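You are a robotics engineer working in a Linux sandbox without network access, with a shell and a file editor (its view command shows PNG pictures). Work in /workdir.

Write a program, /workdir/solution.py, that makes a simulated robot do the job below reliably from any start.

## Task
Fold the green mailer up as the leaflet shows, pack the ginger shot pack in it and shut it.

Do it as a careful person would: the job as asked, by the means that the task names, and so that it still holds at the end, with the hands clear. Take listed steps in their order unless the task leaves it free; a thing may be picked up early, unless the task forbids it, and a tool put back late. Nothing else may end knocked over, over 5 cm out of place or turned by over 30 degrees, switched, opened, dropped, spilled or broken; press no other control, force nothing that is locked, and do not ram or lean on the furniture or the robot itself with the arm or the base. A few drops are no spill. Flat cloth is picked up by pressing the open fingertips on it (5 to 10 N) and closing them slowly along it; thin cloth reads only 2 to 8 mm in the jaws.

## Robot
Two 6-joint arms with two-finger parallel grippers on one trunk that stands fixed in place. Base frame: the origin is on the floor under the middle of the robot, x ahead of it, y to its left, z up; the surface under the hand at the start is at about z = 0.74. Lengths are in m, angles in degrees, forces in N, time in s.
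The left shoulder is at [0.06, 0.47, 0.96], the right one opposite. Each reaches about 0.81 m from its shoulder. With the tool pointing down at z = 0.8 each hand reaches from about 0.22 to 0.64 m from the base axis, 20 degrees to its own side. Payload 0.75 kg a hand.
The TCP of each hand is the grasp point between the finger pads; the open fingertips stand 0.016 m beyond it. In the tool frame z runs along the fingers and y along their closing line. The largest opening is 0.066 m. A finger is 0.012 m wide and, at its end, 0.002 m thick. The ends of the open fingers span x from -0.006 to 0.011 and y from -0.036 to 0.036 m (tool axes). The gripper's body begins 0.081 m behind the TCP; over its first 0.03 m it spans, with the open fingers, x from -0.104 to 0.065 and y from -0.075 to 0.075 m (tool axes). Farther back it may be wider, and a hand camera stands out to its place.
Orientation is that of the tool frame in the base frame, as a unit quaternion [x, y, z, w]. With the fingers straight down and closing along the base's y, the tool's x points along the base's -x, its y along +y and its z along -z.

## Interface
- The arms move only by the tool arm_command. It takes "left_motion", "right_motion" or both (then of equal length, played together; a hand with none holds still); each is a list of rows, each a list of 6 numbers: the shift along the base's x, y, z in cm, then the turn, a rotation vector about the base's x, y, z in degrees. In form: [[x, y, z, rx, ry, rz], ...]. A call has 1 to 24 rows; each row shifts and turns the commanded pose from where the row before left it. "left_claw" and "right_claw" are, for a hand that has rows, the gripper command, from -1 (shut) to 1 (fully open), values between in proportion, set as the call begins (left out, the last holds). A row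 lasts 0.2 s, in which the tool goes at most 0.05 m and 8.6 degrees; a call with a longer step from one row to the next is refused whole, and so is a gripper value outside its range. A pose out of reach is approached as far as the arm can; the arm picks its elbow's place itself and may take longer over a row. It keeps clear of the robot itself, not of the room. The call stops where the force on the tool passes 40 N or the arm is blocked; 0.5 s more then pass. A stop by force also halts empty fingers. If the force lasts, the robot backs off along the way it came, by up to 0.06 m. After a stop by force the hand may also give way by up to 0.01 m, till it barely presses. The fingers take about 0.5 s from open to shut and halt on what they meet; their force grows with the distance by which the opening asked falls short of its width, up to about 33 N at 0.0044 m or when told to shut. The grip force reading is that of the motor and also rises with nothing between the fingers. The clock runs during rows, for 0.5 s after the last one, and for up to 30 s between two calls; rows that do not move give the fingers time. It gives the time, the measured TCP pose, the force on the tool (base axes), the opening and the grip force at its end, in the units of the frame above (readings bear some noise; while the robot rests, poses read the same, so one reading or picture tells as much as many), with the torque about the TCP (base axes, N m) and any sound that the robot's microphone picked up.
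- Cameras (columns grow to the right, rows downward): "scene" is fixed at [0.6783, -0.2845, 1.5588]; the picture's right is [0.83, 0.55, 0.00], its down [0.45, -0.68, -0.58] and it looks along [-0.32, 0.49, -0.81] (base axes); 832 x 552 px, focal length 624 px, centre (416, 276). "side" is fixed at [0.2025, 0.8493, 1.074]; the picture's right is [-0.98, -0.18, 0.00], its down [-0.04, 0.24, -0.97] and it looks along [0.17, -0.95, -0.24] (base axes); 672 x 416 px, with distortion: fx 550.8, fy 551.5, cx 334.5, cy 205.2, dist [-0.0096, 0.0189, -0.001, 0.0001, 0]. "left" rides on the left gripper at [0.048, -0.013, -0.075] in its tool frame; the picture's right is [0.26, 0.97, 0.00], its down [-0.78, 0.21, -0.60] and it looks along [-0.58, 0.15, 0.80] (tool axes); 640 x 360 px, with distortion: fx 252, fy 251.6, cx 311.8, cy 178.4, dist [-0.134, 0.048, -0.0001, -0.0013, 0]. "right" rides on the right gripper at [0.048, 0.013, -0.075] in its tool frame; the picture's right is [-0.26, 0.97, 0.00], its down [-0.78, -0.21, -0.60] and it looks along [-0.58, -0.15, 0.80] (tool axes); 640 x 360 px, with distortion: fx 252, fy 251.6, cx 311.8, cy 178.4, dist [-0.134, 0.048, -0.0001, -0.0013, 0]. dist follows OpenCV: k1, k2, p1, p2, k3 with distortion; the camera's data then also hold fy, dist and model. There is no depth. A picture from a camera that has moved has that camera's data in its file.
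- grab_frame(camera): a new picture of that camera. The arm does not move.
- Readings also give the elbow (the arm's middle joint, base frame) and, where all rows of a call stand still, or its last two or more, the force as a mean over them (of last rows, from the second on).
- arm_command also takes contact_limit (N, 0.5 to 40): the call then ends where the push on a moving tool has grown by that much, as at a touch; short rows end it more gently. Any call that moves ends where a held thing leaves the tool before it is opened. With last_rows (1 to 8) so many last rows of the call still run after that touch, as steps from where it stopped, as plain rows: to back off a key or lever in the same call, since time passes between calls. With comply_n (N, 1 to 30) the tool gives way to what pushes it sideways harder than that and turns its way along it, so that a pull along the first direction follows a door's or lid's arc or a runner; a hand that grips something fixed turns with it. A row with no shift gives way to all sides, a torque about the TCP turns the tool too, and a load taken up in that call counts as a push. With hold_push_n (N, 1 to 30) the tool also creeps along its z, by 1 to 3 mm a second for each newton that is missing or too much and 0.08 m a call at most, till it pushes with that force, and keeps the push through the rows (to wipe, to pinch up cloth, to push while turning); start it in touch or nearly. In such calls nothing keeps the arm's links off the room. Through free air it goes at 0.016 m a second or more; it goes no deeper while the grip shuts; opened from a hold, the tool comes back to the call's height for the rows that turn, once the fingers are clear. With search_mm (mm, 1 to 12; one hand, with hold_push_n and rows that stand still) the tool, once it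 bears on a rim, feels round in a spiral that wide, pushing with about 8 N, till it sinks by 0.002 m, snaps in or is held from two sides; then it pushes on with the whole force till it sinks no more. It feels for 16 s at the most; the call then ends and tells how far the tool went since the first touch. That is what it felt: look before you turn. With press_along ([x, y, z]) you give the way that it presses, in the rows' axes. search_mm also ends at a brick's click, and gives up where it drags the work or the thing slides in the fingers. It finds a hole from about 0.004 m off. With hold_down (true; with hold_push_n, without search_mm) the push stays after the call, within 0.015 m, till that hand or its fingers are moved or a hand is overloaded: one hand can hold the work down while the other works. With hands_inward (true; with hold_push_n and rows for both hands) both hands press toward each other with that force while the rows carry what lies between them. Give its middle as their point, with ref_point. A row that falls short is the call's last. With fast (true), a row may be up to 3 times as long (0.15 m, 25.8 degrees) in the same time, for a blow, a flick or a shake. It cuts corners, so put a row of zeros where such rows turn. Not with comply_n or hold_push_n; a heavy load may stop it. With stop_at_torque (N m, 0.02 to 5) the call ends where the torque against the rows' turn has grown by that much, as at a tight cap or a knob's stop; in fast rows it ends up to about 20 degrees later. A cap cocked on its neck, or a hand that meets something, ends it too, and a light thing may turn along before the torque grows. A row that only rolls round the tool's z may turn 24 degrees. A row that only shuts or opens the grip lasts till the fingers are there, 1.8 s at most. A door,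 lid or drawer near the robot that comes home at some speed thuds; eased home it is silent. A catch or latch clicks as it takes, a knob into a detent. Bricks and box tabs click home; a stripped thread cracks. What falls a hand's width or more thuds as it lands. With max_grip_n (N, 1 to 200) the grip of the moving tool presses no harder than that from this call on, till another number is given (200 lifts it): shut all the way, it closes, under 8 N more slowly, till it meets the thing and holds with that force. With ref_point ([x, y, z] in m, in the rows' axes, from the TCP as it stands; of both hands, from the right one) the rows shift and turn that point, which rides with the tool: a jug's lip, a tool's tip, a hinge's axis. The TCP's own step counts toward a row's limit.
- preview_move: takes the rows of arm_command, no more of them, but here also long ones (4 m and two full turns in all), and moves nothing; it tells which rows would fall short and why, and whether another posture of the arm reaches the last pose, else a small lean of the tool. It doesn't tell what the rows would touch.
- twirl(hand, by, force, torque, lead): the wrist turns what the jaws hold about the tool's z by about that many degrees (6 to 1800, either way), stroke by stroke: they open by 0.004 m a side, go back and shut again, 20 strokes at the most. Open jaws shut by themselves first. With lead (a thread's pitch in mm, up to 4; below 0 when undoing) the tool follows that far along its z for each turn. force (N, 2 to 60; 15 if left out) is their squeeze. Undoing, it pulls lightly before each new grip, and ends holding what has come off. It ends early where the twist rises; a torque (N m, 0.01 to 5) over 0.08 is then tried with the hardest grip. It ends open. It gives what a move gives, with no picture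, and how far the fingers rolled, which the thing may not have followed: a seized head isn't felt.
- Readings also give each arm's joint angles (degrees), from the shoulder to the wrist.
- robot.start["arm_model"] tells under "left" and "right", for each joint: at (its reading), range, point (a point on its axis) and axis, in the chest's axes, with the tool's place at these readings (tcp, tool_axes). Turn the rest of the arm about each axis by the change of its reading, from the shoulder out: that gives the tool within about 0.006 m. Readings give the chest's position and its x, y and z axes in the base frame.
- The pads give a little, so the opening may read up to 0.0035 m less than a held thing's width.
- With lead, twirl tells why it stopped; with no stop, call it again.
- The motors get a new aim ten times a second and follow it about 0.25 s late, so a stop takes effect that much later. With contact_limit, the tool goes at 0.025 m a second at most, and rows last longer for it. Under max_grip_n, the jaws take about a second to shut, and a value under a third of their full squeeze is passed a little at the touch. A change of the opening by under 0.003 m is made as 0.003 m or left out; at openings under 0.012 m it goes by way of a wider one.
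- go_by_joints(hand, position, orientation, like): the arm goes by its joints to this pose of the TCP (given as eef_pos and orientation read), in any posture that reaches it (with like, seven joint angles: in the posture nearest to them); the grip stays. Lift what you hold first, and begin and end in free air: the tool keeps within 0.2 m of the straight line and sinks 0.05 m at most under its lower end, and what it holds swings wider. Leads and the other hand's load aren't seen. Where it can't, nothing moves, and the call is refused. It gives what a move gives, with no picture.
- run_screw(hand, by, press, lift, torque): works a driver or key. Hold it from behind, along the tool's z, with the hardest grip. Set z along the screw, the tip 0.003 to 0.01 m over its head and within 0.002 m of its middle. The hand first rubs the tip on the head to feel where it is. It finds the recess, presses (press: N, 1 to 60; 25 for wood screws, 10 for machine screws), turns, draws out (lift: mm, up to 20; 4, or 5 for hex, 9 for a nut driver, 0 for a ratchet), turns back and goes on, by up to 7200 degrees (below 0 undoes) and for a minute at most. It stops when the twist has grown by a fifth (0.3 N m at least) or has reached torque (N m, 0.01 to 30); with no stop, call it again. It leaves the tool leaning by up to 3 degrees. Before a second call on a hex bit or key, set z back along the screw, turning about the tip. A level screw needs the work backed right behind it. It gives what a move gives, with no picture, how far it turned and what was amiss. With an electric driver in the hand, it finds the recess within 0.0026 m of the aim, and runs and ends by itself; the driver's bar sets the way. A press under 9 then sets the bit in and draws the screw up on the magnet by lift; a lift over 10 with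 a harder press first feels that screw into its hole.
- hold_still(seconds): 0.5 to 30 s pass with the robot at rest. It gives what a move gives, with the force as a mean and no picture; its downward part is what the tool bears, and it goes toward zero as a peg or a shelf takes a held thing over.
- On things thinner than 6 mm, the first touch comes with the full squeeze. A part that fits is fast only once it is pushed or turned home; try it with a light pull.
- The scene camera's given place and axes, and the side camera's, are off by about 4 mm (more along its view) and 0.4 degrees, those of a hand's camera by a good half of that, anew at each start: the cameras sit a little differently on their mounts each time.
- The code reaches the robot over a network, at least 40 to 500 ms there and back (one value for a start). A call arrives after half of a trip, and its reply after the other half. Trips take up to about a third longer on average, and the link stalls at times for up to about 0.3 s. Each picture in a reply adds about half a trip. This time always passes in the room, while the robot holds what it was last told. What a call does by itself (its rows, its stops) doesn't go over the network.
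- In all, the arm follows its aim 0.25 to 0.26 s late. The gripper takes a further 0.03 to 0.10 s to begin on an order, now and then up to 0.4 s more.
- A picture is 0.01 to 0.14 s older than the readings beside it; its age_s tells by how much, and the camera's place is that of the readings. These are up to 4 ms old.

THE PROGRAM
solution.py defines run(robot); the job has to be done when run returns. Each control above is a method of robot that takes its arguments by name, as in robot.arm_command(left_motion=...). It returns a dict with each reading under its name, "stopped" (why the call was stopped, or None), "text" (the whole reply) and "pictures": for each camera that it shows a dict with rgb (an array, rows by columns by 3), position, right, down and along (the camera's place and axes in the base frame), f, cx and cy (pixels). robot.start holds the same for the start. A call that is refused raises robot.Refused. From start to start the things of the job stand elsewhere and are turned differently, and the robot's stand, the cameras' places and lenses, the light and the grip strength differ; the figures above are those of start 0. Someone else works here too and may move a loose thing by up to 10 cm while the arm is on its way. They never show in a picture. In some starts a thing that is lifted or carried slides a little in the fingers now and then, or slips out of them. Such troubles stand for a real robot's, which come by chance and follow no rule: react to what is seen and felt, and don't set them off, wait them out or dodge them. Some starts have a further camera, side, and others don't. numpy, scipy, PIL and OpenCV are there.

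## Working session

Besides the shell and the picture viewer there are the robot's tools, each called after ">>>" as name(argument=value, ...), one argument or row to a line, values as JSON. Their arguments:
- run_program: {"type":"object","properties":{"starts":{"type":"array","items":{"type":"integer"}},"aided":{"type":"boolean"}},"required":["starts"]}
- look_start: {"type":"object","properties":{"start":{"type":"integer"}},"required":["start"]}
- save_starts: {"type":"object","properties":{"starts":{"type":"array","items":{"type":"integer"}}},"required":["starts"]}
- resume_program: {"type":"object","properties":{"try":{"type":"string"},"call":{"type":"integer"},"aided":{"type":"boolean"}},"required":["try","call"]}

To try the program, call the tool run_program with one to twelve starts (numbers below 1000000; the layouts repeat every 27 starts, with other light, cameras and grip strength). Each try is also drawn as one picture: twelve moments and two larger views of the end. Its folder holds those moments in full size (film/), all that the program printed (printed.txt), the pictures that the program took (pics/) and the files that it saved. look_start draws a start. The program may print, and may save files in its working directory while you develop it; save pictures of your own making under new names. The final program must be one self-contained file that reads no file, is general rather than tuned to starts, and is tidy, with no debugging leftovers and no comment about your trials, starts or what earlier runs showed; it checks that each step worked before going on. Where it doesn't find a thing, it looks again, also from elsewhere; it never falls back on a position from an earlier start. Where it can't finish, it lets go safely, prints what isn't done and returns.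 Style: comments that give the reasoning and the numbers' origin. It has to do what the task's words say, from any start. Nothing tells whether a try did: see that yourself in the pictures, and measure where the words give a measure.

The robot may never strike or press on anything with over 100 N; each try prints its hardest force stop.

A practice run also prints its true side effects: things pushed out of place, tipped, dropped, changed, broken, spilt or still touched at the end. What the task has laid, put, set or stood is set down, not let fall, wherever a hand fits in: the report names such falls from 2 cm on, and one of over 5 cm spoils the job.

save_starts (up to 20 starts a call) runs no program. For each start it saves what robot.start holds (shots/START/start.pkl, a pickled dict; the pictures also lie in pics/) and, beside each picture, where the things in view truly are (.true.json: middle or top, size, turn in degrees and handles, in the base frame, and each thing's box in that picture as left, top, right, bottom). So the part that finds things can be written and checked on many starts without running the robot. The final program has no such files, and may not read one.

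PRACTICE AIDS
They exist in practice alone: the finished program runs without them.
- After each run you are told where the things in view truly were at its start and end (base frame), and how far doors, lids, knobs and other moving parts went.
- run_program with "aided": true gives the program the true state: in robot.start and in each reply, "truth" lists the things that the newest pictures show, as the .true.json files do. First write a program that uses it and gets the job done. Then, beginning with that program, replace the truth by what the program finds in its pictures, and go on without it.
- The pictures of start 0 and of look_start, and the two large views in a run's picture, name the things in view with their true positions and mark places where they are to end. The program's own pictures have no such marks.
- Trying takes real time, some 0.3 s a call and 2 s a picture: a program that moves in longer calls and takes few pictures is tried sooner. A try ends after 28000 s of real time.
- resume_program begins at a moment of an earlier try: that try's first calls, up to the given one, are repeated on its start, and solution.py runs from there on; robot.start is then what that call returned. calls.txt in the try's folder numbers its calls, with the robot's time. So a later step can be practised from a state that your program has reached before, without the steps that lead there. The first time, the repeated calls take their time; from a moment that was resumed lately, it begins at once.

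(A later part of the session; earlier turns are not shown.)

```bash
cd /workdir; ls; ls tools src; wc -l src/*; cat tools/dry.py; cat tools/sol.sh; cat tools/dev.py
```

```text
calib.pkl
pics
runs
shots
solution.py
src
start0
tools
view
src:
p1_geometry.py
p2_arm.py
p3_vision.py
p4_worker.py
p5_setup.py
p6_folds.py
p7_job.py

tools:
__pycache__
build.sh
cal_an.py
cal_an2.py
chk.sh
common.py
crop.py
dev.py
drive.py
dry.py
ed.py
exp.sh
flatfit.py
fr_an.py
j_an.py
k_an.py
kin.py
last.sh
layouts.py
lg.sh
lib.py
lk.py
main.py
model.py
montage.py
prep.sh
search.py
seq.py
seq_v1.py
shape.py
snaps.py
sol.sh
vis.py
  199 src/p1_geometry.py
  203 src/p2_arm.py
  307 src/p3_vision.py
  193 src/p4_worker.py
  260 src/p5_setup.py
  559 src/p6_folds.py
  111 src/p7_job.py
 1832 total
"""dry run: plans every move, prints tight clearances"""
import sys,os;sys.path.insert(0,'/workdir/tools');os.chdir('/tmp')
from dev import *
import common
def boxpts(lo,hi,n=12):
    G=np.meshgrid(*[np.linspace(a,b,max(2,int((b-a)/n)+1)) for a,b in zip(lo,hi)]);return np.stack(G,-1).reshape(-1,3)
DBODY=np.vstack([boxpts([-40,-77,-100],[30,77,-68]),boxpts([30,-25,-92],[63,25,-72]),boxpts([-115,-25,-140],[-40,25,-95]),boxpts([-35,-35,-230],[35,35,-100],20),boxpts([-31,-30,-68],[31,30,-50])])
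def fingers(w): return np.array([[x,sg*(w/2+y),16-d] for d in(35,45,55,65) for sg in(1,-1) for x in np.linspace(-1.5-.44*d,7.5+.34*d,5) for y in(0,min(2.5+.44*d,24)/2,min(2.5+.44*d,24))])
class Fake:
    def __init__(s,st): s.start=common.start(st)
class Dry(Dev):
    show=False
    def p(s,*a): print(*a)
    def call(s,*a,**k): return {}
    def look(s,*a,**k):
        for h in SIDE:
            if s.mailer[h+' outer']==72: s.mailer[h+' outer']=89;s.mailer[h+' top']=80;s.mailer[h+' inner']=100
    def find_pack(s): pass
    def play(s,paths,opening=None,**k):
        t=s.tag();N=len(next(iter(paths.values())));s.n+=N+4
        for h in paths:
            if opening is not None: s.arms[h].opening=opening or (54 if 'take_pack' in t else 6 if 'wing' in t else 3)
        o=dict(table=999,hands=999,reach=0,wrist=999,minx=999,card=999);pts=np.vstack([f.mean(0)+(f[::2]-f.mean(0))*k for f in s.mailer.faces(UP*2000) for k in(1,.8,.6,.4,.2)]);tree=cKDTree(pts)
        for i in [*range(0,N,2),N-1]:
            P={}
            for h,a in s.arms.items():
                q=paths[h][i][0] if h in paths else a.goal;p,R=a.true(q);P[h]=np.vstack([DBODY,fingers(a.opening)])@R.T+p
                if h in paths:
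                    o['card']=min(o['card'],tree.query(P[h][:len(DBODY)])[0].min());o['reach']=max(o['reach'],a.stretch(q));o['table']=min(o['table'],P[h][:len(DBODY),2].min()-740);o['wrist']=min(o['wrist'],abs(deg(q[4])))
                    low=P[h][P[h][:,2]<840];o['minx']=min(o['minx'],low[:,0].min() if len(low) else 999)
            o['hands']=min(o['hands'],cKDTree(P[LEFT]).query(P[RIGHT])[0].min())
        bad={k:v for k,v in o.items() if s.show or (v>570 if k=='reach' else v<dict(table=15,hands=22,wrist=15,minx=190,card=10 if "shut_lid" in t or "square" in t else -8)[k])}
        if bad: print('  ',t,*[h[0] for h in paths],*[f'{k} {v:.0f}' for k,v in bad.items()])
        for h in paths: a=s.arms[h];a.goal,a.force=paths[h][-1];a.q=a.goal
def make(st):
    j=Dry(Fake(st));T=common.truth(st);c,th=common.flat_pose(T);j.mailer=Mailer().at((*c*1000,deg(th)));t=T['ginger shot pack'];j.pack=vec(*np.array(t['centre'][:2])*1000,t['yaw'])
    M.find_pack=lambda v,m,e:j.pack if e[0]!=48 else j.mailer.pose+(0,0,90);j.picture=lambda n:None;return j
if __name__=='__main__':
    j=make(26);j.for_walls=vec(float(sys.argv[1]) if len(sys.argv)>1 else 350,80,35);j.mailer=j.mailer.at(j.for_walls);j.swing({h:j.post(h) for h in SIDE});j.pack=vec(545,-120,90)
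    for what,place,step,done,_ in j.stages()[1:]:
        print('==',what,j.n)
        try: place is None or j.bring(place);step();j.leave(LEFT,RIGHT)
        except Trouble: print(traceback.format_exc()[-900:]);break
#!/bin/bash
# sol.sh first last [run]  : dev solution; with run, resumes from that run's state_<first>.pkl
/workdir/tools/build.sh
st="None"; [ -n "$3" ] && d=$(ls -d /workdir/runs/$3* | tail -1) && st="'$d/state_$1.pkl'" && echo $d $(grep "^== $1 " $d/log.txt)
cat > /workdir/solution.py <<F
import sys; sys.path.insert(0,'/workdir/tools')
from dev import *
def run(robot): run_dev(robot,$1,$2,$st)
F
"""development harness round main.py: logs, truth, dry runs, saved states"""
import sys,pickle,time,inspect,copy,traceback,os
sys.path.insert(0,'/workdir/tools')
import main as M
from main import *
np.set_printoptions(precision=1,suppress=True,linewidth=200)
TN={'front':'front wall','back':'back wall','lid':'lid','tuck':'tuck flap'}
for w in SIDE: TN.update({w+' back ear':w+' back ear',w+' front ear':w+' front ear',w+' outer':w+' outer wall',w+' top':w+' wall top',w+' inner':w+' inner wall',w+' wing':w+' lid wing'})
SH=lambda k:k.replace('left ','L').replace('right ','R').replace('back ear','be').replace('front ear','fe')
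g=lambda v:','.join(f'{x:.0f}' for x in v);f1=lambda v:','.join(f'{x:.1f}' for x in v)
def true_state(things,old):
    """best fit of the model to the truth's pivots and centres"""
    T={t['name']:t for t in things or []};m=Mailer(old.state)
    for k,v in TN.items():
        if 'green mailer '+v in T: m[k]=T['green mailer '+v]['now']
    t=T.get('green mailer')
    if t is None: return m,T
    m.state[:3]=t['centre'][0]*1000,t['centre'][1]*1000,wrap(t['yaw']+90)
    a=[(0,0)];b=[m.state[:2].copy()];R,tt=m.at((0,0,0)).frames()
    for k,v in TN.items():
        x=T.get('green mailer '+v)
        if x and 'pivot' in x:
            P=PANELS[k];pv=vec(*P.pivot,1.45)
            if 'ear' in k or 'wing' in k: continue
            i=INDEX[k];a.append((R[i]@pv+tt[i])[:2]);b.append(np.array(x['pivot'][:2])*1000)
    a=np.array(a,float);b=np.array(b)
    if len(a)>3 and t.get('tilt',0)<2:
        a0=a-a.mean(0);b0=b-b.mean(0);th=deg(np.arctan2((a0[:,0]*b0[:,1]-a0[:,1]*b0[:,0]).sum(),(a0*b0).sum()));m.state[:3]=*(b.mean(0)-yaw(th)[:2,:2]@a.mean(0)),th
    return m,T
class Dev(M.Job):
    truth=None;snap=();n=0;verbose=1;stage='';off=np.zeros(3)
    def __init__(s,robot):
        super().__init__(robot);s.open(robot);s.true=Mailer()
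    def open(s,robot):
        s.__dict__.setdefault('locked',set());s.__dict__.setdefault('packed',False);s.__dict__.setdefault('last_moved',RIGHT)
        for a in s.arms.values(): a.__dict__.setdefault('trail',[]);a.__dict__.setdefault('claw',FULL if a.opening>60 else a.opening if a.opening>8 else 0)
        s.robot=robot;s.log=open('log.txt','w');s.rec=[];s.seen={};s.t0=time.time();s.T={};s.clock=0
    def __getstate__(s): return {k:v for k,v in s.__dict__.items() if k not in('robot','log','rec','views')}
    def p(s,*a): print(*a,file=s.log,flush=True)
    def tag(s):
        st=[(x.function,x.lineno) for x in inspect.stack(0) if x.filename.endswith('main.py') and x.function not in('move','move_together','play','swing','grip','lean','<lambda>','to','look','call','sweep','hover')]
        return f'{st[0][0]}:{st[0][1]}' if st else ''
    def call(s,name,**k):
        r=super().call(name,**k);s.n+=1;s.clock=r.get('clock',s.clock)
        if name!='grab_frame': s.last=r
        if r.get('truth'):
            s.true,T=true_state(r['truth'],s.true);s.T.update(T)
        if name=='grab_frame': s.pic=r['pictures'][k['camera']]
        if r.get('heard'): s.p('  HEARD',s.n,r['heard'])
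        if r.get('stopped'): s.p('  STOP',s.n,s.tag(),r['stopped'])
        for key,v in r.items():
            if any(w in key for w in('reach','clear','short')): s.p('  NOTE',s.n,key,v)
        return r
    def play(s,paths,*a,**k):
        try: super().play(paths,*a,**k)
        finally: s.report(paths)
    def report(s,paths):
        for c in s.snap: cv2.imwrite(f'snap_{s.n:03d}_{c}.png',s.robot.grab_frame(camera=c)['pictures'][c]['rgb'][...,::-1])
        if s.verbose<1: return
        an={k:s.true[k] for k in TN};ch={k:v for k,v in an.items() if abs(v-s.seen.get(k,0))>2};s.seen.update(ch);out=[];big=False
        for h in paths:
            a=s.arms[h];e=(a.true(a.q)[0]-a.true(a.goal)[0])@s.mailer.axes*[1,SIDE[h],1];big|=norm(e)>5
            out.append(f'{h[0]}({g(s.where(h))}) e({g(e)}) w{a.opening:.0f}/{s.last[h+"_grasp_force"]:.0f}')
        d=s.diff();big|=norm(d-s.seen.get('d',0))>2;s.seen['d']=d
        t=s.T.get('ginger shot pack');pk=[]
        if t:
            c=np.array(t['centre'])*1000;now=np.r_[c,t['yaw'],t['tilt']]
            if np.abs(now-s.seen.get('pack',now)).max()>1.5:
                big=True;p,R=s.arms[RIGHT].true(s.arms[RIGHT].q);c=c+vec(*s.off[:2],0);hand=(c-p-R@TIP)@R
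                pk=[f"pack({g((c-s.true.centre-vec(*s.off[:2],0))@s.true.axes)},{wrap(t['yaw']-s.true['base']-90,180):.0f},t{t['tilt']:.0f})"+(f' inhand({g(hand)})' if norm(hand)<60 else '')]
            if pk or 'pack' not in s.seen: s.seen['pack']=now
        s.p(' ' if ch or big else '.',s.n,s.tag(),*out,'|',g(d),*[f'{SH(k)}={v:.0f}' for k,v in ch.items()],*pk)
    def diff(s): d=s.true.pose-s.mailer.pose+s.off;return np.r_[(vec(*d[:2],0)@s.mailer.axes)[:2],wrap(d[2])]
    def picture(s,name):
        v=super().picture(name);v.pic=s.pic;v.placed=(v.position,v.axes);v.fingers=s.arms[name].fingers() if name in SIDE else ();return v
    def look(s,*a,**k):
        before=(Mailer(s.mailer.state),s.spread.copy());t0=time.time()
        try: super().look(*a,**k)
        finally:
            s.rec.append(dict(n=s.n,tag=s.tag(),stage=s.stage,before=before[0].state,spread=before[1],k=k,after=s.mailer.state.copy(),true=s.true.state.copy(),off=s.off,pack=s.T.get('ginger shot pack'),
                views=[dict(name=v.name,pic=v.pic,q=v.q,placed=v.placed,slack=v.slack,fingers=v.fingers) for v in s.views]))
            for v in s.views: del v.pic
            bad=[f'{SH(k)}={s.mailer[k]:.0f}/{s.true[k]:.0f}' for k in TN if (abs(s.mailer[k]-s.true[k])>2.5 and s.T) or before[1][INDEX[k]-1]>5]
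            s.p('L',s.n,s.tag(),g(s.mailer.pose),'err',f1(s.diff()) if s.T else '',f'doubt {doubt(s.views,s.mailer):.3f}',*bad)
            pickle.dump(s,open(f'state_c{s.n}.pkl','wb'))
    def calibrate(s,leans):
        super().calibrate(leans);c=s.calibration
        s.off=c.blanks[-1]-s.true.pose if s.T else s.off
        s.p('CAL',len(c.samples),f'misfit {np.sqrt((c.misfits(c.values())**2).mean()):.2f} off',f1(s.off),*[f'\n   {h} {f1(deg(a.calibration[:6]))} m {f1(a.calibration[6:9])} b {f1(a.calibration[12:15])}' for h,a in s.arms.items()])
        for x in c.samples:
            for k in('card','wood','yellow','pack','edges','normals','pic'): x.view.__dict__.pop(k,None) if x.view not in s.views else 0
    def packerr(s):
        t=s.T.get('ginger shot pack');return f1(np.r_[s.pack[:2]-np.array(t['centre'][:2])*1000-s.off[:2],wrap(s.pack[2]-t['yaw'],180)]) if t else ''
    def find_pack(s): super().find_pack();s.p('PACK',g(s.pack),'err',s.packerr())
    def take_pack(s): R=super().take_pack();s.p('TOOK',g(s.pack),'err',s.packerr(),f'w {s.arms[RIGHT].opening:.1f} lean {deg(np.arccos(-R[2,2])):.0f}');return R
    def parking_place(s,*a):
        r=super().parking_place(*a)
        if r is not None: s.p('PARK',r)
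        return r
    def back_off(s): s.p('TROUBLE',s.n,repr(sys.exc_info()[1]));super().back_off()
    def mark(s,name):
        s.p(f'== {name} call {s.n} clock {s.clock:.0f} real {time.time()-s.t0:.0f}');pickle.dump(s,open(f'state_{name}.pkl','wb'))
    def finish(s): pickle.dump(s.rec,open('rec.pkl','wb'));s.p(f'== end call {s.n} clock {s.clock:.0f} real {time.time()-s.t0:.0f}')
def run_dev(robot,first=-1,last=99,state=None,extra=None):
    if state:
        j=pickle.load(open(state,'rb'));j.open(robot);j.views=[]
    else: j=Dev(robot)
    try:
        if state: j.look(shift=8)
        if first<0: j.get_ready()
        for i,st in enumerate(j.stages()):
            if first<=i<=last: j.stage=st[0];j.mark(i);j.attempt(st)
        j.mark('end')
        if extra: extra(j)
    except Exception: j.p(traceback.format_exc()[-700:])
    finally: j.finish()

def run_exp(robot,state,fn,fix=None):
    """resume from a pickled state, then run fn(job)"""
    j=pickle.load(open(state,'rb'));j.open(robot);j.views=[]
    for k,v in vars(Dev).items(): pass
    if fix:
        r=[r for r in pickle.load(open(os.path.dirname(state)+'/rec.pkl','rb')) if r['n']==fix][0];j.mailer=Mailer(r['after']);j.n=fix
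        for a in j.arms.values(): a.read(robot.start);a.restart()
    try: fn(j)
    except Exception: j.p(traceback.format_exc()[-700:])
    finally: j.finish()
```

```bash
cd /workdir; cat src/p1_geometry.py src/p2_arm.py
```

```text
"""Fold a roll-end mailer from its flat blank, put the ginger shot pack in it and shut it.

Lengths are in mm, angles in degrees (joint angles in radians), forces in N.

The mailer is modelled as 17 stiff panels on creases, and that model is fitted to the outline
of the green card in the pictures. The flat blank first serves as a calibration target, since
the fingertips lie up to 2 cm from where the motors read them. Then one hand holds the card
down while the other folds it, in the leaflet's order. Every fold is looked at afterwards and
is made again if it did not take.

Folds are written in the mailer's frame: X towards the lid, Y to its left, z up from the table.
They are written for the left hand and mirrored for the right, so Y points to the hand's side.
"""
from collections import namedtuple
from contextlib import suppress

import cv2
import numpy as np
from numpy.linalg import norm
from scipy.ndimage import map_coordinates
from scipy.optimize import least_squares
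from scipy.spatial import cKDTree

LEFT, RIGHT = "left", "right"
SIDE = {LEFT: 1, RIGHT: -1}
OTHER = {LEFT: RIGHT, RIGHT: LEFT}
TABLE = 740.0
UP = np.array([0.0, 0.0, 1.0])
DOWN = np.diag([-1.0, 1.0, -1.0])
rad, deg = np.radians, np.degrees


class Trouble(Exception):
    """A step cannot be finished as planned."""


class OutOfReach(Trouble):
    """No posture of the arm reaches a pose."""


# ---------------------------------------------------------------- rotations

def vec(*values):
    return np.array(values, float)


def expm(rotation_vector):
    return cv2.Rodrigues(np.asarray(rotation_vector, float))[0]


def logm(R):
    v = vec(R[2, 1] - R[1, 2], R[0, 2] - R[2, 0], R[1, 0] - R[0, 1]) / 2
    cosine = (np.trace(R) - 1) / 2
    if cosine < -0.99:
        return cv2.Rodrigues(R)[0][:, 0]
    return v * np.arctan2(norm(v), cosine) / max(norm(v), 1e-12)


def from_quaternion(q):
    v = np.asarray(q[:3], float)
    return expm(v / max(norm(v), 1e-12) * 2 * np.arctan2(norm(v), q[3]))


def nearest_rotation(M):
    u, _, v = np.linalg.svd(M)
    return u @ v


def yaw(angle):
    return expm(UP * rad(angle))


def heading(angle):
    return vec(np.cos(rad(angle)), np.sin(rad(angle)), 0)


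def wrap(angle, period=360):
    return (angle + period / 2) % period - period / 2


def tool(lean_x, lean_y, x_heading):
    """Fingers down, the wrist leaning towards +X and +Y, the tool's x along the heading."""
    return expm(rad([-lean_y, lean_x, 0])) @ yaw(x_heading - 180) @ DOWN


def lookup(key, table):
    """Interpolate the other columns of a table by its first."""
    columns = np.array(table, float).T
    return [np.interp(key, columns[0], column) for column in columns[1:]]


# ---------------------------------------------------------------- the mailer

Panel = namedtuple("Panel", "parent pivot axis outline")
CARD = 2.9          # thickness; the creases lie in the middle of it
WALL_X = 52.5       # the creases of the front and back walls
PACK_SIZE = vec(125, 54, 36)


def blank_panels():
    """The blank as measured in close pictures. The base's 'crease' is its turn on the table."""
    def symmetric(half):
        return half + [(x, -y) for x, y in half[::-1]]

    panels = {
        "base": Panel(None, (0, 0), UP, symmetric([(52.5, 88.2), (-52.5, 88.2)])),
        "front": Panel("base", (-52.5, 0), vec(0, 1, 0), symmetric(
            [(-52.5, 85), (-100.3, 85), (-100.3, 10.5), (-92.8, 7.5), (-89.8, 0.5)])),
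        "back": Panel("base", (52.5, 0), vec(0, -1, 0), symmetric([(100.6, 85), (52.5, 85)])),
        "lid": Panel("back", (100.6, 0), vec(0, -1, 0), symmetric([(202.3, 77.2), (100.6, 77.2)])),
        "tuck": Panel("lid", (202.3, 0), vec(0, -1, 0), symmetric(
            [(244.2, 52), (242.7, 60), (238.3, 66.5), (232, 70.8), (224, 72.4), (202.3, 72.4)])),
    }
    ear = [(98, 85), (96, 108.5), (81.7, 132.6), (59, 132.6), (56, 129), (56, 85)]
    for hand, side in SIDE.items():
        for name, parent, crease, outline in (
                ("back ear", "back", 85, ear),
                ("front ear", "front", 85, [(-x, y) for x, y in ear[::-1]]),
                ("outer", "base", 88.2, [(53.5, 88.2), (53.5, 136.2), (-53.5, 136.2), (-53.5, 88.2)]),
                ("top", hand + " outer", 136.2, [(50.3, 136.2), (49.8, 143.1), (-49.8, 143.1), (-50.3, 136.2)]),
                ("inner", hand + " top", 143.1, [(49.8, 143.1), (46.3, 187.7), (-46.3, 187.7), (-49.8, 143.1)]),
                ("wing", "lid", 77.2, [(194.7, 77.2), (180.9, 115.4), (146, 115.4), (125.4, 104),
                                       (112.7, 94.6), (105.2, 84.5), (102, 77.2)])):
            outline = [(x, y * side) for x, y in outline[::side]]
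            panels[f"{hand} {name}"] = Panel(parent, (0, crease * side), vec(side, 0, 0), outline)
    return panels


def rim(outline, spacing):
    """Points along an anticlockwise outline, corners included, and its direction at each."""
    corners = np.c_[outline, np.full(len(outline), CARD / 2)]
    points, directions = [], []
    for a, b in zip(corners, np.roll(corners, -1, 0)):
        count = int(norm(b - a) / spacing) + 1
        points += list(np.linspace(a, b, count, endpoint=False))
        directions += [(b - a) / norm(b - a)] * count
    return np.array(points), np.array(directions)


def ancestors(name):
    return [name] + ancestors(PANELS[name].parent) if name else []


PANELS = blank_panels()
INDEX = {name: i for i, name in enumerate(PANELS)}
PIVOTS = np.array([(*panel.pivot, CARD / 2) for panel in PANELS.values()])
AXES = np.array([panel.axis for panel in PANELS.values()])
MOVED_BY = np.array([[crease in ancestors(name) for crease in PANELS] for name in PANELS])
RIMS = [rim(panel.outline, 3) for panel in PANELS.values()]
OWNER = np.concatenate([[i] * len(points) for i, (points, _) in enumerate(RIMS)])


class Mailer:
    """The mailer's place and folds: state holds x, y and one angle for each panel."""

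    def __init__(self, state=None):
        self.state = np.zeros(2 + len(PANELS)) if state is None else np.array(state, float)

    def __getitem__(self, name):
        return self.state[2 + INDEX[name]]

    def __setitem__(self, name, angle):
        self.state[2 + INDEX[name]] = angle

    @property
    def pose(self):
        return self.state[:3].copy()

    @property
    def centre(self):
        return vec(*self.state[:2], TABLE)

    @property
    def axes(self):
        return yaw(self["base"])

    def at(self, pose):
        return Mailer([*pose, *self.state[3:]])

    def frames(self):
        R, t = np.empty((len(PANELS), 3, 3)), np.empty((len(PANELS), 3))
        for i, panel in enumerate(PANELS.values()):
            j = INDEX.get(panel.parent)
            R0, t0 = (np.eye(3), self.centre) if j is None else (R[j], t[j])
            turn = expm(panel.axis * rad(self.state[2 + i]))
            R[i], t[i] = R0 @ turn, t0 + R0 @ (PIVOTS[i] - turn @ PIVOTS[i])
        return R, t

    def faces(self, eye):
        """For each panel, the rim of the face that is turned to the eye."""
        return [points @ R.T + t + R[:, 2] * np.sign(R[:, 2] @ (eye - t)) * CARD / 2
                for (points, _), R, t in zip(RIMS, *self.frames())]

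    def points(self):
        """Points spread over all panels."""
        return np.vstack([face.mean(0) + (face[::4] - face.mean(0)) * scale
                          for face in self.faces(self.centre + UP * 500) for scale in (0.95, 0.55)])


# ---------------------------------------------------------------- the arms

# The gripper in tool axes: the middle of the shut fingertips' end, and how fast a finger
# thickens behind it (24 degrees).
TIP = vec(3, 0, 16)
TAPER = 0.44
FULL = 66
# The corners of its body's underside: the rail of the jaws, the camera before it, the motor behind it.
BODY = np.array([(x, y, z) for xs, half, z in (((-40, -5, 30), 77, -68), ((63,), 25, -72), ((-115, -80), 25, -95))
                 for x in xs for y in np.linspace(-half, half, 5)])


def tip_corners(opening=0, finger=0):
    """The corners of the fingertips' ends: of both fingers, or of the one on the +y or -y side."""
    half = opening / 2
    ys = (finger * half, finger * (half + 2.5)) if finger else (-half - 2.5, half + 2.5)
    return np.array([[x, y, 16] for x in (-1.5, 7.5) for y in ys])


def leading(R, direction, corners):
    """The corner, or the middle of the corners, that leads in a direction."""
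    ahead = corners @ R.T @ direction
    return corners[ahead > ahead.max() - 0.3].mean(0)


class Arm:
    """An arm's kinematics, where its hand truly is, and what to command to get it there.

    Two errors are kept apart. The hand is not where the motors read it: calibration holds
    offsets of the joints, of the camera on its mount and of the arm's base. And the readings
    trail the command by sag and friction: a Kalman filter learns that from every free move.
    """

    JOINTS = [0, 1, 3, 4, 5, 6]                       # the third of the seven readings is fixed
    STIFFNESS = vec(160, 290, 290, 90, 140, 40) * 1e3   # N mm per radian, measured by pressing
    GEAR_LOSS = vec(0.2, 0.65, 0.25, 0.2, 0.2, 0.2)     # friction as a share of a joint's load
    MASSES = vec(0, 0.8, 0.35, 0.4, 0.15, 0.65)
    BASE_PIVOT = vec(350, 0, 800)
    # How large calibration's parts may be: joints, mount (shift, turn), base (shift, turn).
    SPREAD = np.repeat([0.05, 0.05, 3, 0.005, 10, 0.02], 3)

    def __init__(self, start, hand):
        model = start["arm_model"][hand]
        chest, axes = np.array(start["chest position"]), np.array(start["chest axes"]).T
        self.hand = hand
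        self.q0 = rad(np.array(model["at"])[self.JOINTS])
        self.limits = rad(np.array(model["range"])[self.JOINTS])
        self.points = (np.array(model["point"])[self.JOINTS] @ axes.T + chest) * 1000
        self.axes = np.array(model["axis"])[self.JOINTS] @ axes.T
        self.axes /= norm(self.axes, axis=1)[:, None]
        self.p0 = (axes @ model["tcp"] + chest) * 1000
        self.R0 = nearest_rotation(axes @ np.array(model["tool_axes"]).T)
        self.calibration = np.zeros(18)
        self.claw = FULL        # the opening last asked for
        self.trail = []         # the postures and openings since the hand was last clear of the work
        # Filter state: where the robot's commanded pose lies from our running sum of the rows (6),
        # and for each joint its sag per N m, its friction band and a slowly drifting rest.
        self.x = np.r_[np.zeros(6), rad([0, .2, .1, .9, .6, .6]), rad([.12, .27, .2, .12, .2, .2]), np.zeros(6)]
        self.P = np.diag(np.r_[np.zeros(6), rad([.001, .05, .15, .5, .5, .5]),
                               rad([.03, .15, .1, .05, .08, .08]), rad([.05] * 6)] ** 2)
        self.read(start)
        self.restart()

    def chain(self, q):
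        """The TCP's position and axes, and a point on each joint's axis with that axis."""
        R, t = np.eye(3), np.zeros(3)
        points, axes = np.empty((6, 3)), np.empty((6, 3))
        for i in range(6):
            points[i], axes[i] = R @ self.points[i] + t, R @ self.axes[i]
            R = R @ expm(self.axes[i] * (q[i] - self.q0[i]))
            t = points[i] - R @ self.points[i]
        return R @ self.p0 + t, R @ self.R0, points, axes

    def fk(self, q):
        return self.chain(q)[:2]

    def jacobian(self, q):
        p, R, points, axes = self.chain(q)
        return p, R, np.vstack([np.cross(axes, p - points).T, axes.T])

    def true(self, q, calibration=None):
        c = self.calibration if calibration is None else calibration
        p, R = self.fk(q + c[:6])
        base = expm(c[15:])
        return base @ (p - self.BASE_PIVOT) + self.BASE_PIVOT + c[12:15], base @ R

    def camera(self, q, position, axes, calibration=None):
        """Where the hand's camera truly is, from where the robot gives it."""
        c = self.calibration if calibration is None else calibration
        (p0, R0), (p, R) = self.fk(q), self.true(q, c)
        return p + R @ (R0.T @ (position - p0) + c[6:9]), R @ expm(c[9:12]) @ R0.T @ axes

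    def fingers(self):
        """The corners of each finger as the motors read it, from three sections traced in its camera."""
        p, R = self.fk(self.q)
        corners = np.array([(x, y, z) for z, xs, thick in ((17, (-3, 9), 4), (-38, (-25, 23), 29), (-56, (-45, 16), 34))
                            for x in xs for y in (self.opening / 2 - 1.5, self.opening / 2 + thick)])
        return [corners * (1, side, 1) @ R.T + p for side in (-1, 1)]

    def solve(self, p, R, seed):
        """The readings, near the seed, at which the hand truly has this pose."""
        c = self.calibration
        base = expm(c[15:])
        p, R = base.T @ (p - c[12:15] - self.BASE_PIVOT) + self.BASE_PIVOT, base.T @ R
        q, weight = seed + c[:6], np.repeat([1, 300], 3)
        for _ in range(30):
            p1, R1, J = self.jacobian(q)
            error, J = np.r_[p - p1, logm(R @ R1.T)] * weight, J * weight[:, None]
            if np.abs(error).max() < 0.01:
                break
            step = np.linalg.solve(J.T @ J + 10 * np.eye(6), J.T @ error)
            q = q + step * min(1, 0.4 / np.abs(step).max())
        if np.abs(error).max() > 1:
            raise OutOfReach(f"the {self.hand} arm does not reach {p.round()}")
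        return q - c[:6]

    def check(self, q):
        """The posture within the joints' ranges. 7 degrees of roll may be missing: that hardly shifts the tips."""
        inside = np.clip(q, self.limits[:, 0] + 0.04, self.limits[:, 1] - 0.04)
        if (np.abs(inside - q) > (0, 0, 0, 0, 0, rad(7))).any():
            raise OutOfReach(f"the {self.hand} arm would run into a joint's stop")
        return inside

    def stretch(self, q):
        points = self.chain(q)[2]
        return norm(points[4] - points[1])

    def posture(self, p, R):
        """The usual posture for a pose, whatever the arm's is now; the roll is put into its range."""
        turn = np.arctan2(*(p - self.points[0])[1::-1]) - np.arctan2(*(self.p0 - self.points[0])[1::-1])
        q = self.q0 + np.r_[turn * self.axes[0, 2], np.zeros(5)]
        R0 = self.true(q)[1]
        lean = np.cross(R0[:, 2], R[:, 2])
        lean *= np.arctan2(norm(lean), R0[:, 2] @ R[:, 2]) / max(norm(lean), 1e-9)
        q = self.solve(p, expm(lean) @ R0, q)
        q[5] += logm(R @ self.true(q)[1].T) @ self.chain(q)[3][5]
        q = self.solve(p, R, q)
        q[5] = wrap(q[5], 2 * np.pi)
        return self.check(q)

    def read(self, reply):
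        """Joint readings come in tenths of a degree, so the TCP's finer reading is merged in."""
        q = rad(np.array(reply[self.hand + "_joint angles"])[self.JOINTS])
        p, R, J = self.jacobian(q)
        weight = np.repeat([10, 1000], 3)
        error = np.r_[np.array(reply[self.hand + "_eef_pos"]) * 1000 - p,
                      logm(from_quaternion(reply[self.hand + "_orientation"]) @ R.T)] * weight
        J = J * weight[:, None]
        self.q = q + np.linalg.solve(J.T @ J + np.eye(6) * 1500 ** 2, J.T @ error)
        self.opening = reply[self.hand + "_width"] * 1000

    def gravity(self, q):
        """The weight's torque on each joint in N m, from rough masses."""
        p, R, points, axes = self.chain(q)
        centres = np.array([points[0], *(points[1:5] + points[2:]) / 2, p + R @ vec(-10, 0, -110)])
        moment = (np.cumsum((self.MASSES[:, None] * centres)[::-1], 0)[::-1]
                  - np.cumsum(self.MASSES[::-1])[::-1, None] * points)
        return -0.0098 * (moment[:, 1] * axes[:, 0] - moment[:, 0] * axes[:, 1])

    def band(self, q, push=0):
        """How far each joint stays behind its command by friction."""
        return self.x[12:18] + self.GEAR_LOSS * np.abs(self.gravity(q) * 1000 / self.STIFFNESS - push)

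    def restart(self):
        """Take the readings as the goal: at the start, and after the robot has stopped a call."""
        self.goal, self.force, self.command = self.q.copy(), np.zeros(3), self.fk(self.q)
        self.sense = np.zeros(6)
        _, R, J = self.jacobian(self.q)
        J[3:] = R.T @ J[3:]
        self.x[:6] = -J @ (self.x[6:12] * self.gravity(self.q) + self.x[18:])
        self.P[:6] = self.P[:, :6] = 0
        self.P[:6, :6] = J @ np.diag(self.band(self.q) ** 2) @ J.T + np.diag(np.repeat([3, 0.01], 3) ** 2)

    def give(self, q, force):
        """The joints are springs, so a force is asked for by aiming this far beyond a posture."""
        return self.jacobian(q)[2][:3].T @ force / self.STIFFNESS

    def astray(self):
        """How far the hand is from its goal, or from where its push has taken it if that met nothing."""
        give = self.give(self.goal, self.force)
        return min(norm(self.true(self.q)[0] - self.true(self.goal + give * share)[0]) for share in (0, 0.5, 1, 1.5))

    def row(self, q, force):
        """The row that takes the arm on to q, where it is to push with this force."""
        self.sense = np.clip(self.sense + (q - self.goal) / rad(0.12), -1, 1)
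        self.goal, self.force = q, force
        push = self.give(q, force)
        p, R = self.fk(q - self.x[6:12] * self.gravity(q) - self.x[18:] + self.sense * self.band(q, push) + push)
        (p0, R0), self.command = self.command, (p - self.x[:3], R @ expm(-self.x[3:6]))
        return np.r_[(self.command[0] - p0) / 10, deg(logm(self.command[1] @ R0.T))]

    def learn(self, travel):
        """Update the filter with where a move through free air has ended."""
        _, R, J = self.jacobian(self.goal)
        J[3:] = R.T @ J[3:]
        H = np.hstack([np.linalg.inv(J), np.diag(self.gravity(self.goal)), -np.diag(self.sense), np.eye(6)])
        self.P[18:, 18:] += np.eye(6) * (rad(0.03) ** 2 + min(travel, 0.6) * rad(0.25) ** 2)
        noise = np.diag((rad(0.05) + self.band(self.goal) * (2.06 - 2 * np.abs(self.sense))) ** 2)
        gain = self.P @ H.T @ np.linalg.inv(H @ self.P @ H.T + noise)
        self.x = self.x + gain @ (self.q - self.goal)
        self.P = self.P - gain @ H @ self.P
```

```bash
cd /workdir; cat src/p3_vision.py
```

```text
# ---------------------------------------------------------------- vision

class View:
    """A picture without distortion, its pixels sorted by colour, and where it was taken from."""

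    BORDER = 50     # room for the corners, which move outwards as the distortion goes

    def __init__(self, name, picture, q=None, fingers=()):
        self.name, self.q, self.f = name, q, picture["f"]
        self.given = (np.array(picture["position"]) * 1000,
                      nearest_rotation(np.column_stack([picture[k] for k in ("right", "down", "along")])))
        self.position, self.axes = self.given
        self.slack = np.ones(6)
        # The robot's pixel coordinates begin at a pixel's corner, OpenCV's at its middle.
        centre = vec(picture["cx"], picture["cy"]) - 0.5
        self.centre = centre + self.BORDER
        before = np.array([[self.f, 0, centre[0]], [0, picture.get("fy", self.f), centre[1]], [0, 0, 1]])
        after = np.array([[self.f, 0, self.centre[0]], [0, self.f, self.centre[1]], [0, 0, 1]])
        self.size = np.array(picture["rgb"].shape[1::-1]) + 2 * self.BORDER
        maps = cv2.initUndistortRectifyMap(before, np.array(picture.get("dist", np.zeros(5)), float), None,
                                           after, tuple(self.size.tolist()), cv2.CV_32FC1)
        rgb = cv2.remap(cv2.GaussianBlur(picture["rgb"].astype(np.float32), (0, 0), 0.8), *maps, cv2.INTER_LINEAR)
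        # A hand's own fingers shine with the wood's colour, so they are blacked out.
        for finger in fingers:
            rgb[self.hull(finger)] = 0
        self.sort_colours(rgb)

    def sort_colours(self, rgb):
        """Colours are told by log(G/R) and log(B/G), counted from the wood's to cancel the cast.

        There the card lies at (0.65, 0.05), the pack's yellow at (0, -0.75) and all greys at
        (0.2, 0.25). Dark grey is the robot, which may hide anything and so counts for nothing.
        """
        logs = np.log(rgb + 6)
        a, b, light = logs[..., 1] - logs[..., 0] + 0.28, logs[..., 2] - logs[..., 1] + 0.39, rgb[..., 1]
        for radius in (0.15, 0.1):
            wood = (np.hypot(a, b) < radius) & (light > 35)
            if wood.sum() > 3000:
                a, b = a - np.median(a[wood]), b - np.median(b[wood])
        wood_light = np.median(light[wood]) if wood.sum() > 3000 else 110
        green = (a > 0.4) & (light > 14)
        self.wood = (np.abs(a) < 0.13) & (np.abs(b) < 0.16) & (light > 22)
        self.yellow = (b < -0.28) & (a < 0.3) & (light > 25)
        white = ~green & (b > 0.12) & (light > wood_light * 1.1)
        self.card = green.astype(np.int8) - (self.wood | white)
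        self.pack = 2 * self.yellow.astype(np.int8) + white - 2 * (self.wood | green).astype(np.int8)
        self.find_edges(a, rgb[..., 1] - rgb[..., 0])

    def find_edges(self, chroma, excess):
        """Where card meets wood or white, to a fraction of a pixel, with the outward normals."""
        contours = cv2.findContours((chroma > 0.36).astype(np.uint8), cv2.RETR_LIST, cv2.CHAIN_APPROX_NONE)[0]
        pixels = np.vstack([c[::2, 0] for c in contours if len(c) > 25] + [np.zeros((1, 2), int)])
        smooth = cv2.GaussianBlur(chroma, (0, 0), 1.5)
        normals = -np.stack(np.gradient(smooth)[::-1], -1)[pixels[:, 1], pixels[:, 0]]
        normals /= norm(normals, axis=1)[:, None] + 1e-9
        across = (pixels[:, None] + normals[:, None] * np.arange(-4, 4.1, 0.5)[:, None]).transpose(2, 0, 1)[::-1]
        kind = map_coordinates(self.card, across, order=0)
        good = (kind[:, :3] > 0).all(1) & (kind[:, -3:] < 0).all(1)
        # G - R mixes linearly in a blurred edge, so its mean across the edge tells where that is.
        profile = map_coordinates(excess, across, order=1)
        inside, outside = profile[:, :3].mean(1, keepdims=True), profile[:, -3:].mean(1, keepdims=True)
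        share = np.clip((profile - outside) / np.maximum(inside - outside, 1), 0, 1)
        self.edges = (pixels + normals * (share.sum(1, keepdims=True) / 2 - 4.25))[good]
        self.normals = normals[good]

    def project(self, points):
        local = (points - self.position) @ self.axes
        return self.centre + self.f * local[..., :2] / np.maximum(local[..., 2:], 1), local[..., 2]

    def sample(self, image, points):
        """The image's value at each point; zero outside the picture."""
        pixels, depth = self.project(points)
        pixels = np.clip(np.round(pixels), 0, self.size - 1).astype(int)
        return image[pixels[..., 1], pixels[..., 0]] * (depth > 5)

    def cover(self, faces):
        """The pixels that these faces cover."""
        mask = np.zeros(self.size[::-1], np.uint8)
        for face in faces:
            pixels, depth = self.project(face)
            if (depth > 10).sum() > 2:
                cv2.fillPoly(mask, [np.round(pixels[depth > 10] * 16).astype(np.int32)], 1, shift=4)
        return mask

    def hull(self, points):
        """The pixels that a convex body covers."""
        pixels, depth = self.project(points)
        mask = np.zeros(self.size[::-1], np.uint8)
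        if depth.min() > 10:
            cv2.fillConvexPoly(mask, cv2.convexHull(np.round(pixels * 16).astype(np.int32)), 1, shift=4)
        return mask > 0

    def votes(self, mailer):
        """How many pixels under the model speak for it, and how many against."""
        under = self.card[self.cover(mailer.faces(self.position)) > 0]
        return vec(np.count_nonzero(under > 0), np.count_nonzero(under < 0))

    def match(self, mailer, reach):
        """Pair the picture's edges with the model's outline.

        Gives each pair's distance in pixels, the pixels per mm there, and how the distance changes
        with the mailer's state and with a shift and turn of the camera.
        """
        R, t = mailer.frames()
        faces = mailer.faces(self.position)
        points = np.vstack(faces)
        along = np.vstack([directions @ Ri.T for (_, directions), Ri in zip(RIMS, R)])
        points += along * 0.7
        pixels, depth = self.project(points)
        tangents = self.project(points + along)[0] - pixels
        facing = np.sign(np.einsum("ij,ij->i", R[:, :, 2], self.position - t))[OWNER]
        normals = tangents[:, ::-1] * [-1, 1] * (facing / (norm(tangents, axis=1) + 1e-9))[:, None]
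        beyond = np.round(pixels + 2.5 * normals).astype(int)
        outline = np.flatnonzero((depth > 15) & (beyond >= 0).all(1) & (beyond < self.size).all(1))
        outline = outline[self.cover(faces)[beyond[outline, 1], beyond[outline, 0]] == 0]
        if len(outline) == 0 or len(self.edges) == 0:
            return np.zeros(0), np.ones(0), np.zeros((0, len(mailer.state))), np.zeros((0, 6))
        # A difference in direction counts as a distance, so that corners pair with the right side.
        weight = 5 + 2 * reach * self.f / np.median(depth[outline])
        tree = cKDTree(np.c_[pixels[outline], normals[outline] * weight])
        nearest = outline[tree.query(np.c_[self.edges, self.normals * weight])[1]]
        scale, offset = self.f / depth[nearest], pixels[nearest] - self.edges
        good = ((norm(offset, axis=1) < (3 * reach + 2) * scale + 2)
                & (np.einsum("ij,ij->i", normals[nearest], self.normals) > 0.8))
        i, scale = nearest[good], scale[good]
        slant = -np.einsum("ij,ij->i", normals[i], pixels[i] - self.centre) / self.f
        gradient = np.c_[normals[i], slant] * scale[:, None] @ self.axes.T
        axes, pivots = np.einsum("ijk,ik->ij", R, AXES), np.einsum("ijk,ik->ij", R, PIVOTS) + t
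        by_angle = np.cross(points[i], gradient) @ axes.T - gradient @ np.cross(axes, pivots).T
        return (np.einsum("ij,ij->i", normals[i], offset[good]), scale,
                np.c_[gradient[:, :2], rad(by_angle) * MOVED_BY[OWNER[i]]],
                -np.c_[gradient, np.cross(points[i] - self.position, gradient)])


def fit(views, guess, spread, start=None, reaches=(6, 4, 2.5, 1.5, 1, 0.7, 0.5, 0.5)):
    """Fit the mailer, and each camera within its slack, to the edges: robust Gauss-Newton.

    Gives the mailer and the covariance of its state and of the cameras' corrections.
    """
    n = len(guess.state)
    placed = [(view.position, view.axes) for view in views]
    prior = np.concatenate([spread] + [view.slack for view in views]) ** -2.0
    x = np.zeros(len(prior))
    if start is not None:
        x[:n] = start.state - guess.state
    for reach in reaches:
        H, g = np.diag(prior), prior * x
        for k, view in enumerate(views):
            error, scale, by_state, by_camera = view.match(Mailer(guess.state + x[:n]), reach)
            # Neighbouring edge points share their errors, so each counts as a fifth of a measurement.
            weight = 0.2 / ((reach * scale) ** 2 + 0.4 ** 2 + error ** 2)
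            J, columns = np.c_[by_state, by_camera], np.r_[:n, n + 6 * k:n + 6 * k + 6]
            H[np.ix_(columns, columns)] += J.T @ (J * weight[:, None])
            g[columns] += J.T @ (weight * error)
        x -= np.linalg.solve(H, g)
        for view, (position, axes), change in zip(views, placed, x[n:].reshape(-1, 6)):
            view.position, view.axes = position + change[:3], expm(change[3:]) @ axes
    return Mailer(guess.state + x[:n]), np.linalg.inv(H)


def search(score, middle, extent, step, rounds=4):
    """The (x, y, turn) with the best score: a grid, then finer grids round its best point."""
    best, extent, step = np.array(middle, float), np.array(extent, float), np.array(step, float)
    for _ in range(rounds):
        xs, ys, turns = (c + s * np.arange(-int(e / s), int(e / s) + 1) for c, e, s in zip(best, extent, step))
        shifts = np.array([(x, y, 0) for x in xs for y in ys])
        scores = np.array([score(shifts, turn) for turn in turns])
        i, j = np.unravel_index(scores.argmax(), scores.shape)
        best, extent, step = vec(*shifts[j, :2], turns[i]), step * 1.01, step / 2
    return best


def find_mailer(views, mailer, extent):
    """Slide the mailer, folded as it is, to where it covers most card and least wood."""
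    points = mailer.at((0, 0, 0)).points()[::3]

    def score(shifts, turn):
        placed = shifts[:, None] + points @ yaw(turn).T
        return sum(view.sample(view.card, placed).sum(1) for view in views)

    return mailer.at(search(score, mailer.pose, extent, (16, 16, 10)))


def doubt(views, mailer):
    """The share of bare wood under the model; 1 if hardly any card is there. White may be print or pack."""
    card = wood = 0
    for view in views:
        under = view.cover(mailer.faces(view.position)) > 0
        card, wood = card + np.count_nonzero(view.card[under] > 0), wood + np.count_nonzero(view.wood[under])
    return wood / (card + wood) if card > 2000 else 1.0


def sweep_creases(views, mailer, spread):
    """Try each crease whose angle is in doubt over its range, and keep what the pixels favour."""
    best = Mailer(mailer.state)
    for name, sigma in zip(list(PANELS)[1:], spread):
        if sigma >= 8:
            trials = []
            for change in np.linspace(-3, 3, 19):
                best[name] = max(mailer[name] + change * sigma, 0)
                card, other = sum(view.votes(best) for view in views)
                trials.append((card - other - 15 * change ** 2, best[name]))
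            best[name] = max(trials)[1]
    return best


def pack_points(spacing):
    """Points of the pack, without the pale strip low on its long sides, which looks like wood."""
    xs, ys = (np.linspace(-1, 1, int(size / spacing) + 2) * size / 2 for size in PACK_SIZE[:2])
    return np.array([p for x in xs for y in ys for p in ((x, y, PACK_SIZE[2]), (x, y, 11), (x, y / 2, 0))]) + UP * TABLE


def pack_cover(view, pose):
    return view.hull(pack_points(200) @ yaw(pose[2]).T + vec(*pose[:2], 0))


def find_pack(views, middle, extent):
    """The pack's (x, y, heading), or None: a coarse search, then its outline is moved to fit."""
    points = pack_points(20)

    def score(shifts, turn):
        placed = shifts[:, None] + points @ yaw(turn).T
        return sum((2 * view.sample(view.yellow, placed).astype(int) - view.sample(view.wood, placed)).sum(1)
                   for view in views)

    def overlap(pose):
        return sum(view.pack[pack_cover(view, pose)].sum() for view in views)

    pose = search(score, (*middle, 0), (*extent, 90), (16, 16, 15), rounds=2)
    best = overlap(pose)
    for step in (6, 6, 6, 3, 3, 3, 1.5, 1.5, 0.7, 0.7):
        # Along, across, round its middle and round either end.
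        for along, across, turn in np.array([(1, 0, 0), (0, 1, 0), (0, 0, 1), (0, 0.5, 0.5), (0, 0.5, -0.5)]) * step:
            move = yaw(pose[2]) @ vec(along, across, turn)
            best, pose = max((best, pose), *((overlap(p), p) for p in (pose + move, pose - move)), key=lambda pair: pair[0])
    # Seen whole, over half of the pack is yellow and next to nothing in its outline is wood.
    for view in views:
        mask = pack_cover(view, pose)
        if mask.sum() > 300 and view.yellow[mask].mean() > 0.35 and view.wood[mask].mean() < 0.2:
            return pose
    return None


Sample = namedtuple("Sample", "view blank position axes whiten")


class Calibration:
    """Finds the errors of the arms and of the scene camera from pictures of the flat blank.

    Each picture tells where its camera is relative to the blank. The blank's place is unknown
    too, once for each place where it has lain.
    """

    SCENE_SPREAD = np.repeat([5, 0.008], 3)
    SLOP = np.repeat([0.5, 0.003], 3)       # what the arms' error model leaves unexplained

    def __init__(self, arms):
        self.arms, self.scene = arms, np.zeros(6)
        self.blanks, self.samples = [], []

    def values(self):
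        return np.concatenate([self.arms[LEFT].calibration, self.arms[RIGHT].calibration, self.scene, *self.blanks])

    def adopt(self, x):
        self.arms[LEFT].calibration, self.arms[RIGHT].calibration, self.scene = x[:18], x[18:36], x[36:42]
        self.blanks = list(x[42:].reshape(-1, 3))

    def camera(self, view, x=None):
        x = self.values() if x is None else x
        if view.name == "scene":
            return view.given[0] + x[36:39], expm(x[39:42]) @ view.given[1]
        return self.arms[view.name].camera(view.q, *view.given, x[:18] if view.name == LEFT else x[18:36])

    def add(self, view):
        """Measure a picture against the blank's newest place, if enough of its outline is seen."""
        view.slack = np.repeat([20, 0.1], 3) if view.name in SIDE else self.SCENE_SPREAD * 2
        blank = find_mailer([view], Mailer().at(self.blanks[-1]), (50, 50, 11))
        fixed = np.full(len(blank.state), 1e-3)
        _, covariance = fit([view], blank, fixed, reaches=(15, 10, 7, 5, 3, 2, 1, 0.7, 0.5, 0.5))
        if doubt([view], blank) < 0.04 and len(view.match(blank, 0.5)[0]) > 120:
            into = np.kron(np.eye(2), blank.axes.T)
            covariance = into @ covariance[-6:, -6:] @ into.T + np.diag(self.SLOP ** 2) * (view.name in SIDE)
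            self.samples.append(Sample(view, len(self.blanks) - 1, blank.axes.T @ (view.position - blank.centre),
                                       blank.axes.T @ view.axes, np.linalg.inv(np.linalg.cholesky(covariance))))

    def misfits(self, x):
        """For each picture, six differences between prediction and measurement in standard deviations."""
        rows = []
        for view, k, position, axes, whiten in self.samples:
            blank = Mailer().at(x[42 + 3 * k:45 + 3 * k])
            p, R = self.camera(view, x)
            rows.append(whiten @ np.r_[blank.axes.T @ (p - blank.centre) - position, logm(blank.axes.T @ R @ axes.T)])
        return np.reshape(rows, (-1, 6))

    def solve(self):
        """Least squares, dropping the worst picture for as long as one clearly does not fit."""
        spread = np.r_[Arm.SPREAD, Arm.SPREAD, self.SCENE_SPREAD]
        while self.samples:
            self.adopt(least_squares(lambda x: np.r_[self.misfits(x).ravel(), x[:42] / spread], self.values(),
                                     x_scale=np.r_[spread, [5, 5, 1] * len(self.blanks)], loss="soft_l1",
                                     f_scale=2, ftol=1e-4, max_nfev=20).x)
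            misfit = np.sqrt((self.misfits(self.values()) ** 2).mean(1))
            if misfit.max() < 3:
                return
            del self.samples[misfit.argmax()]
```

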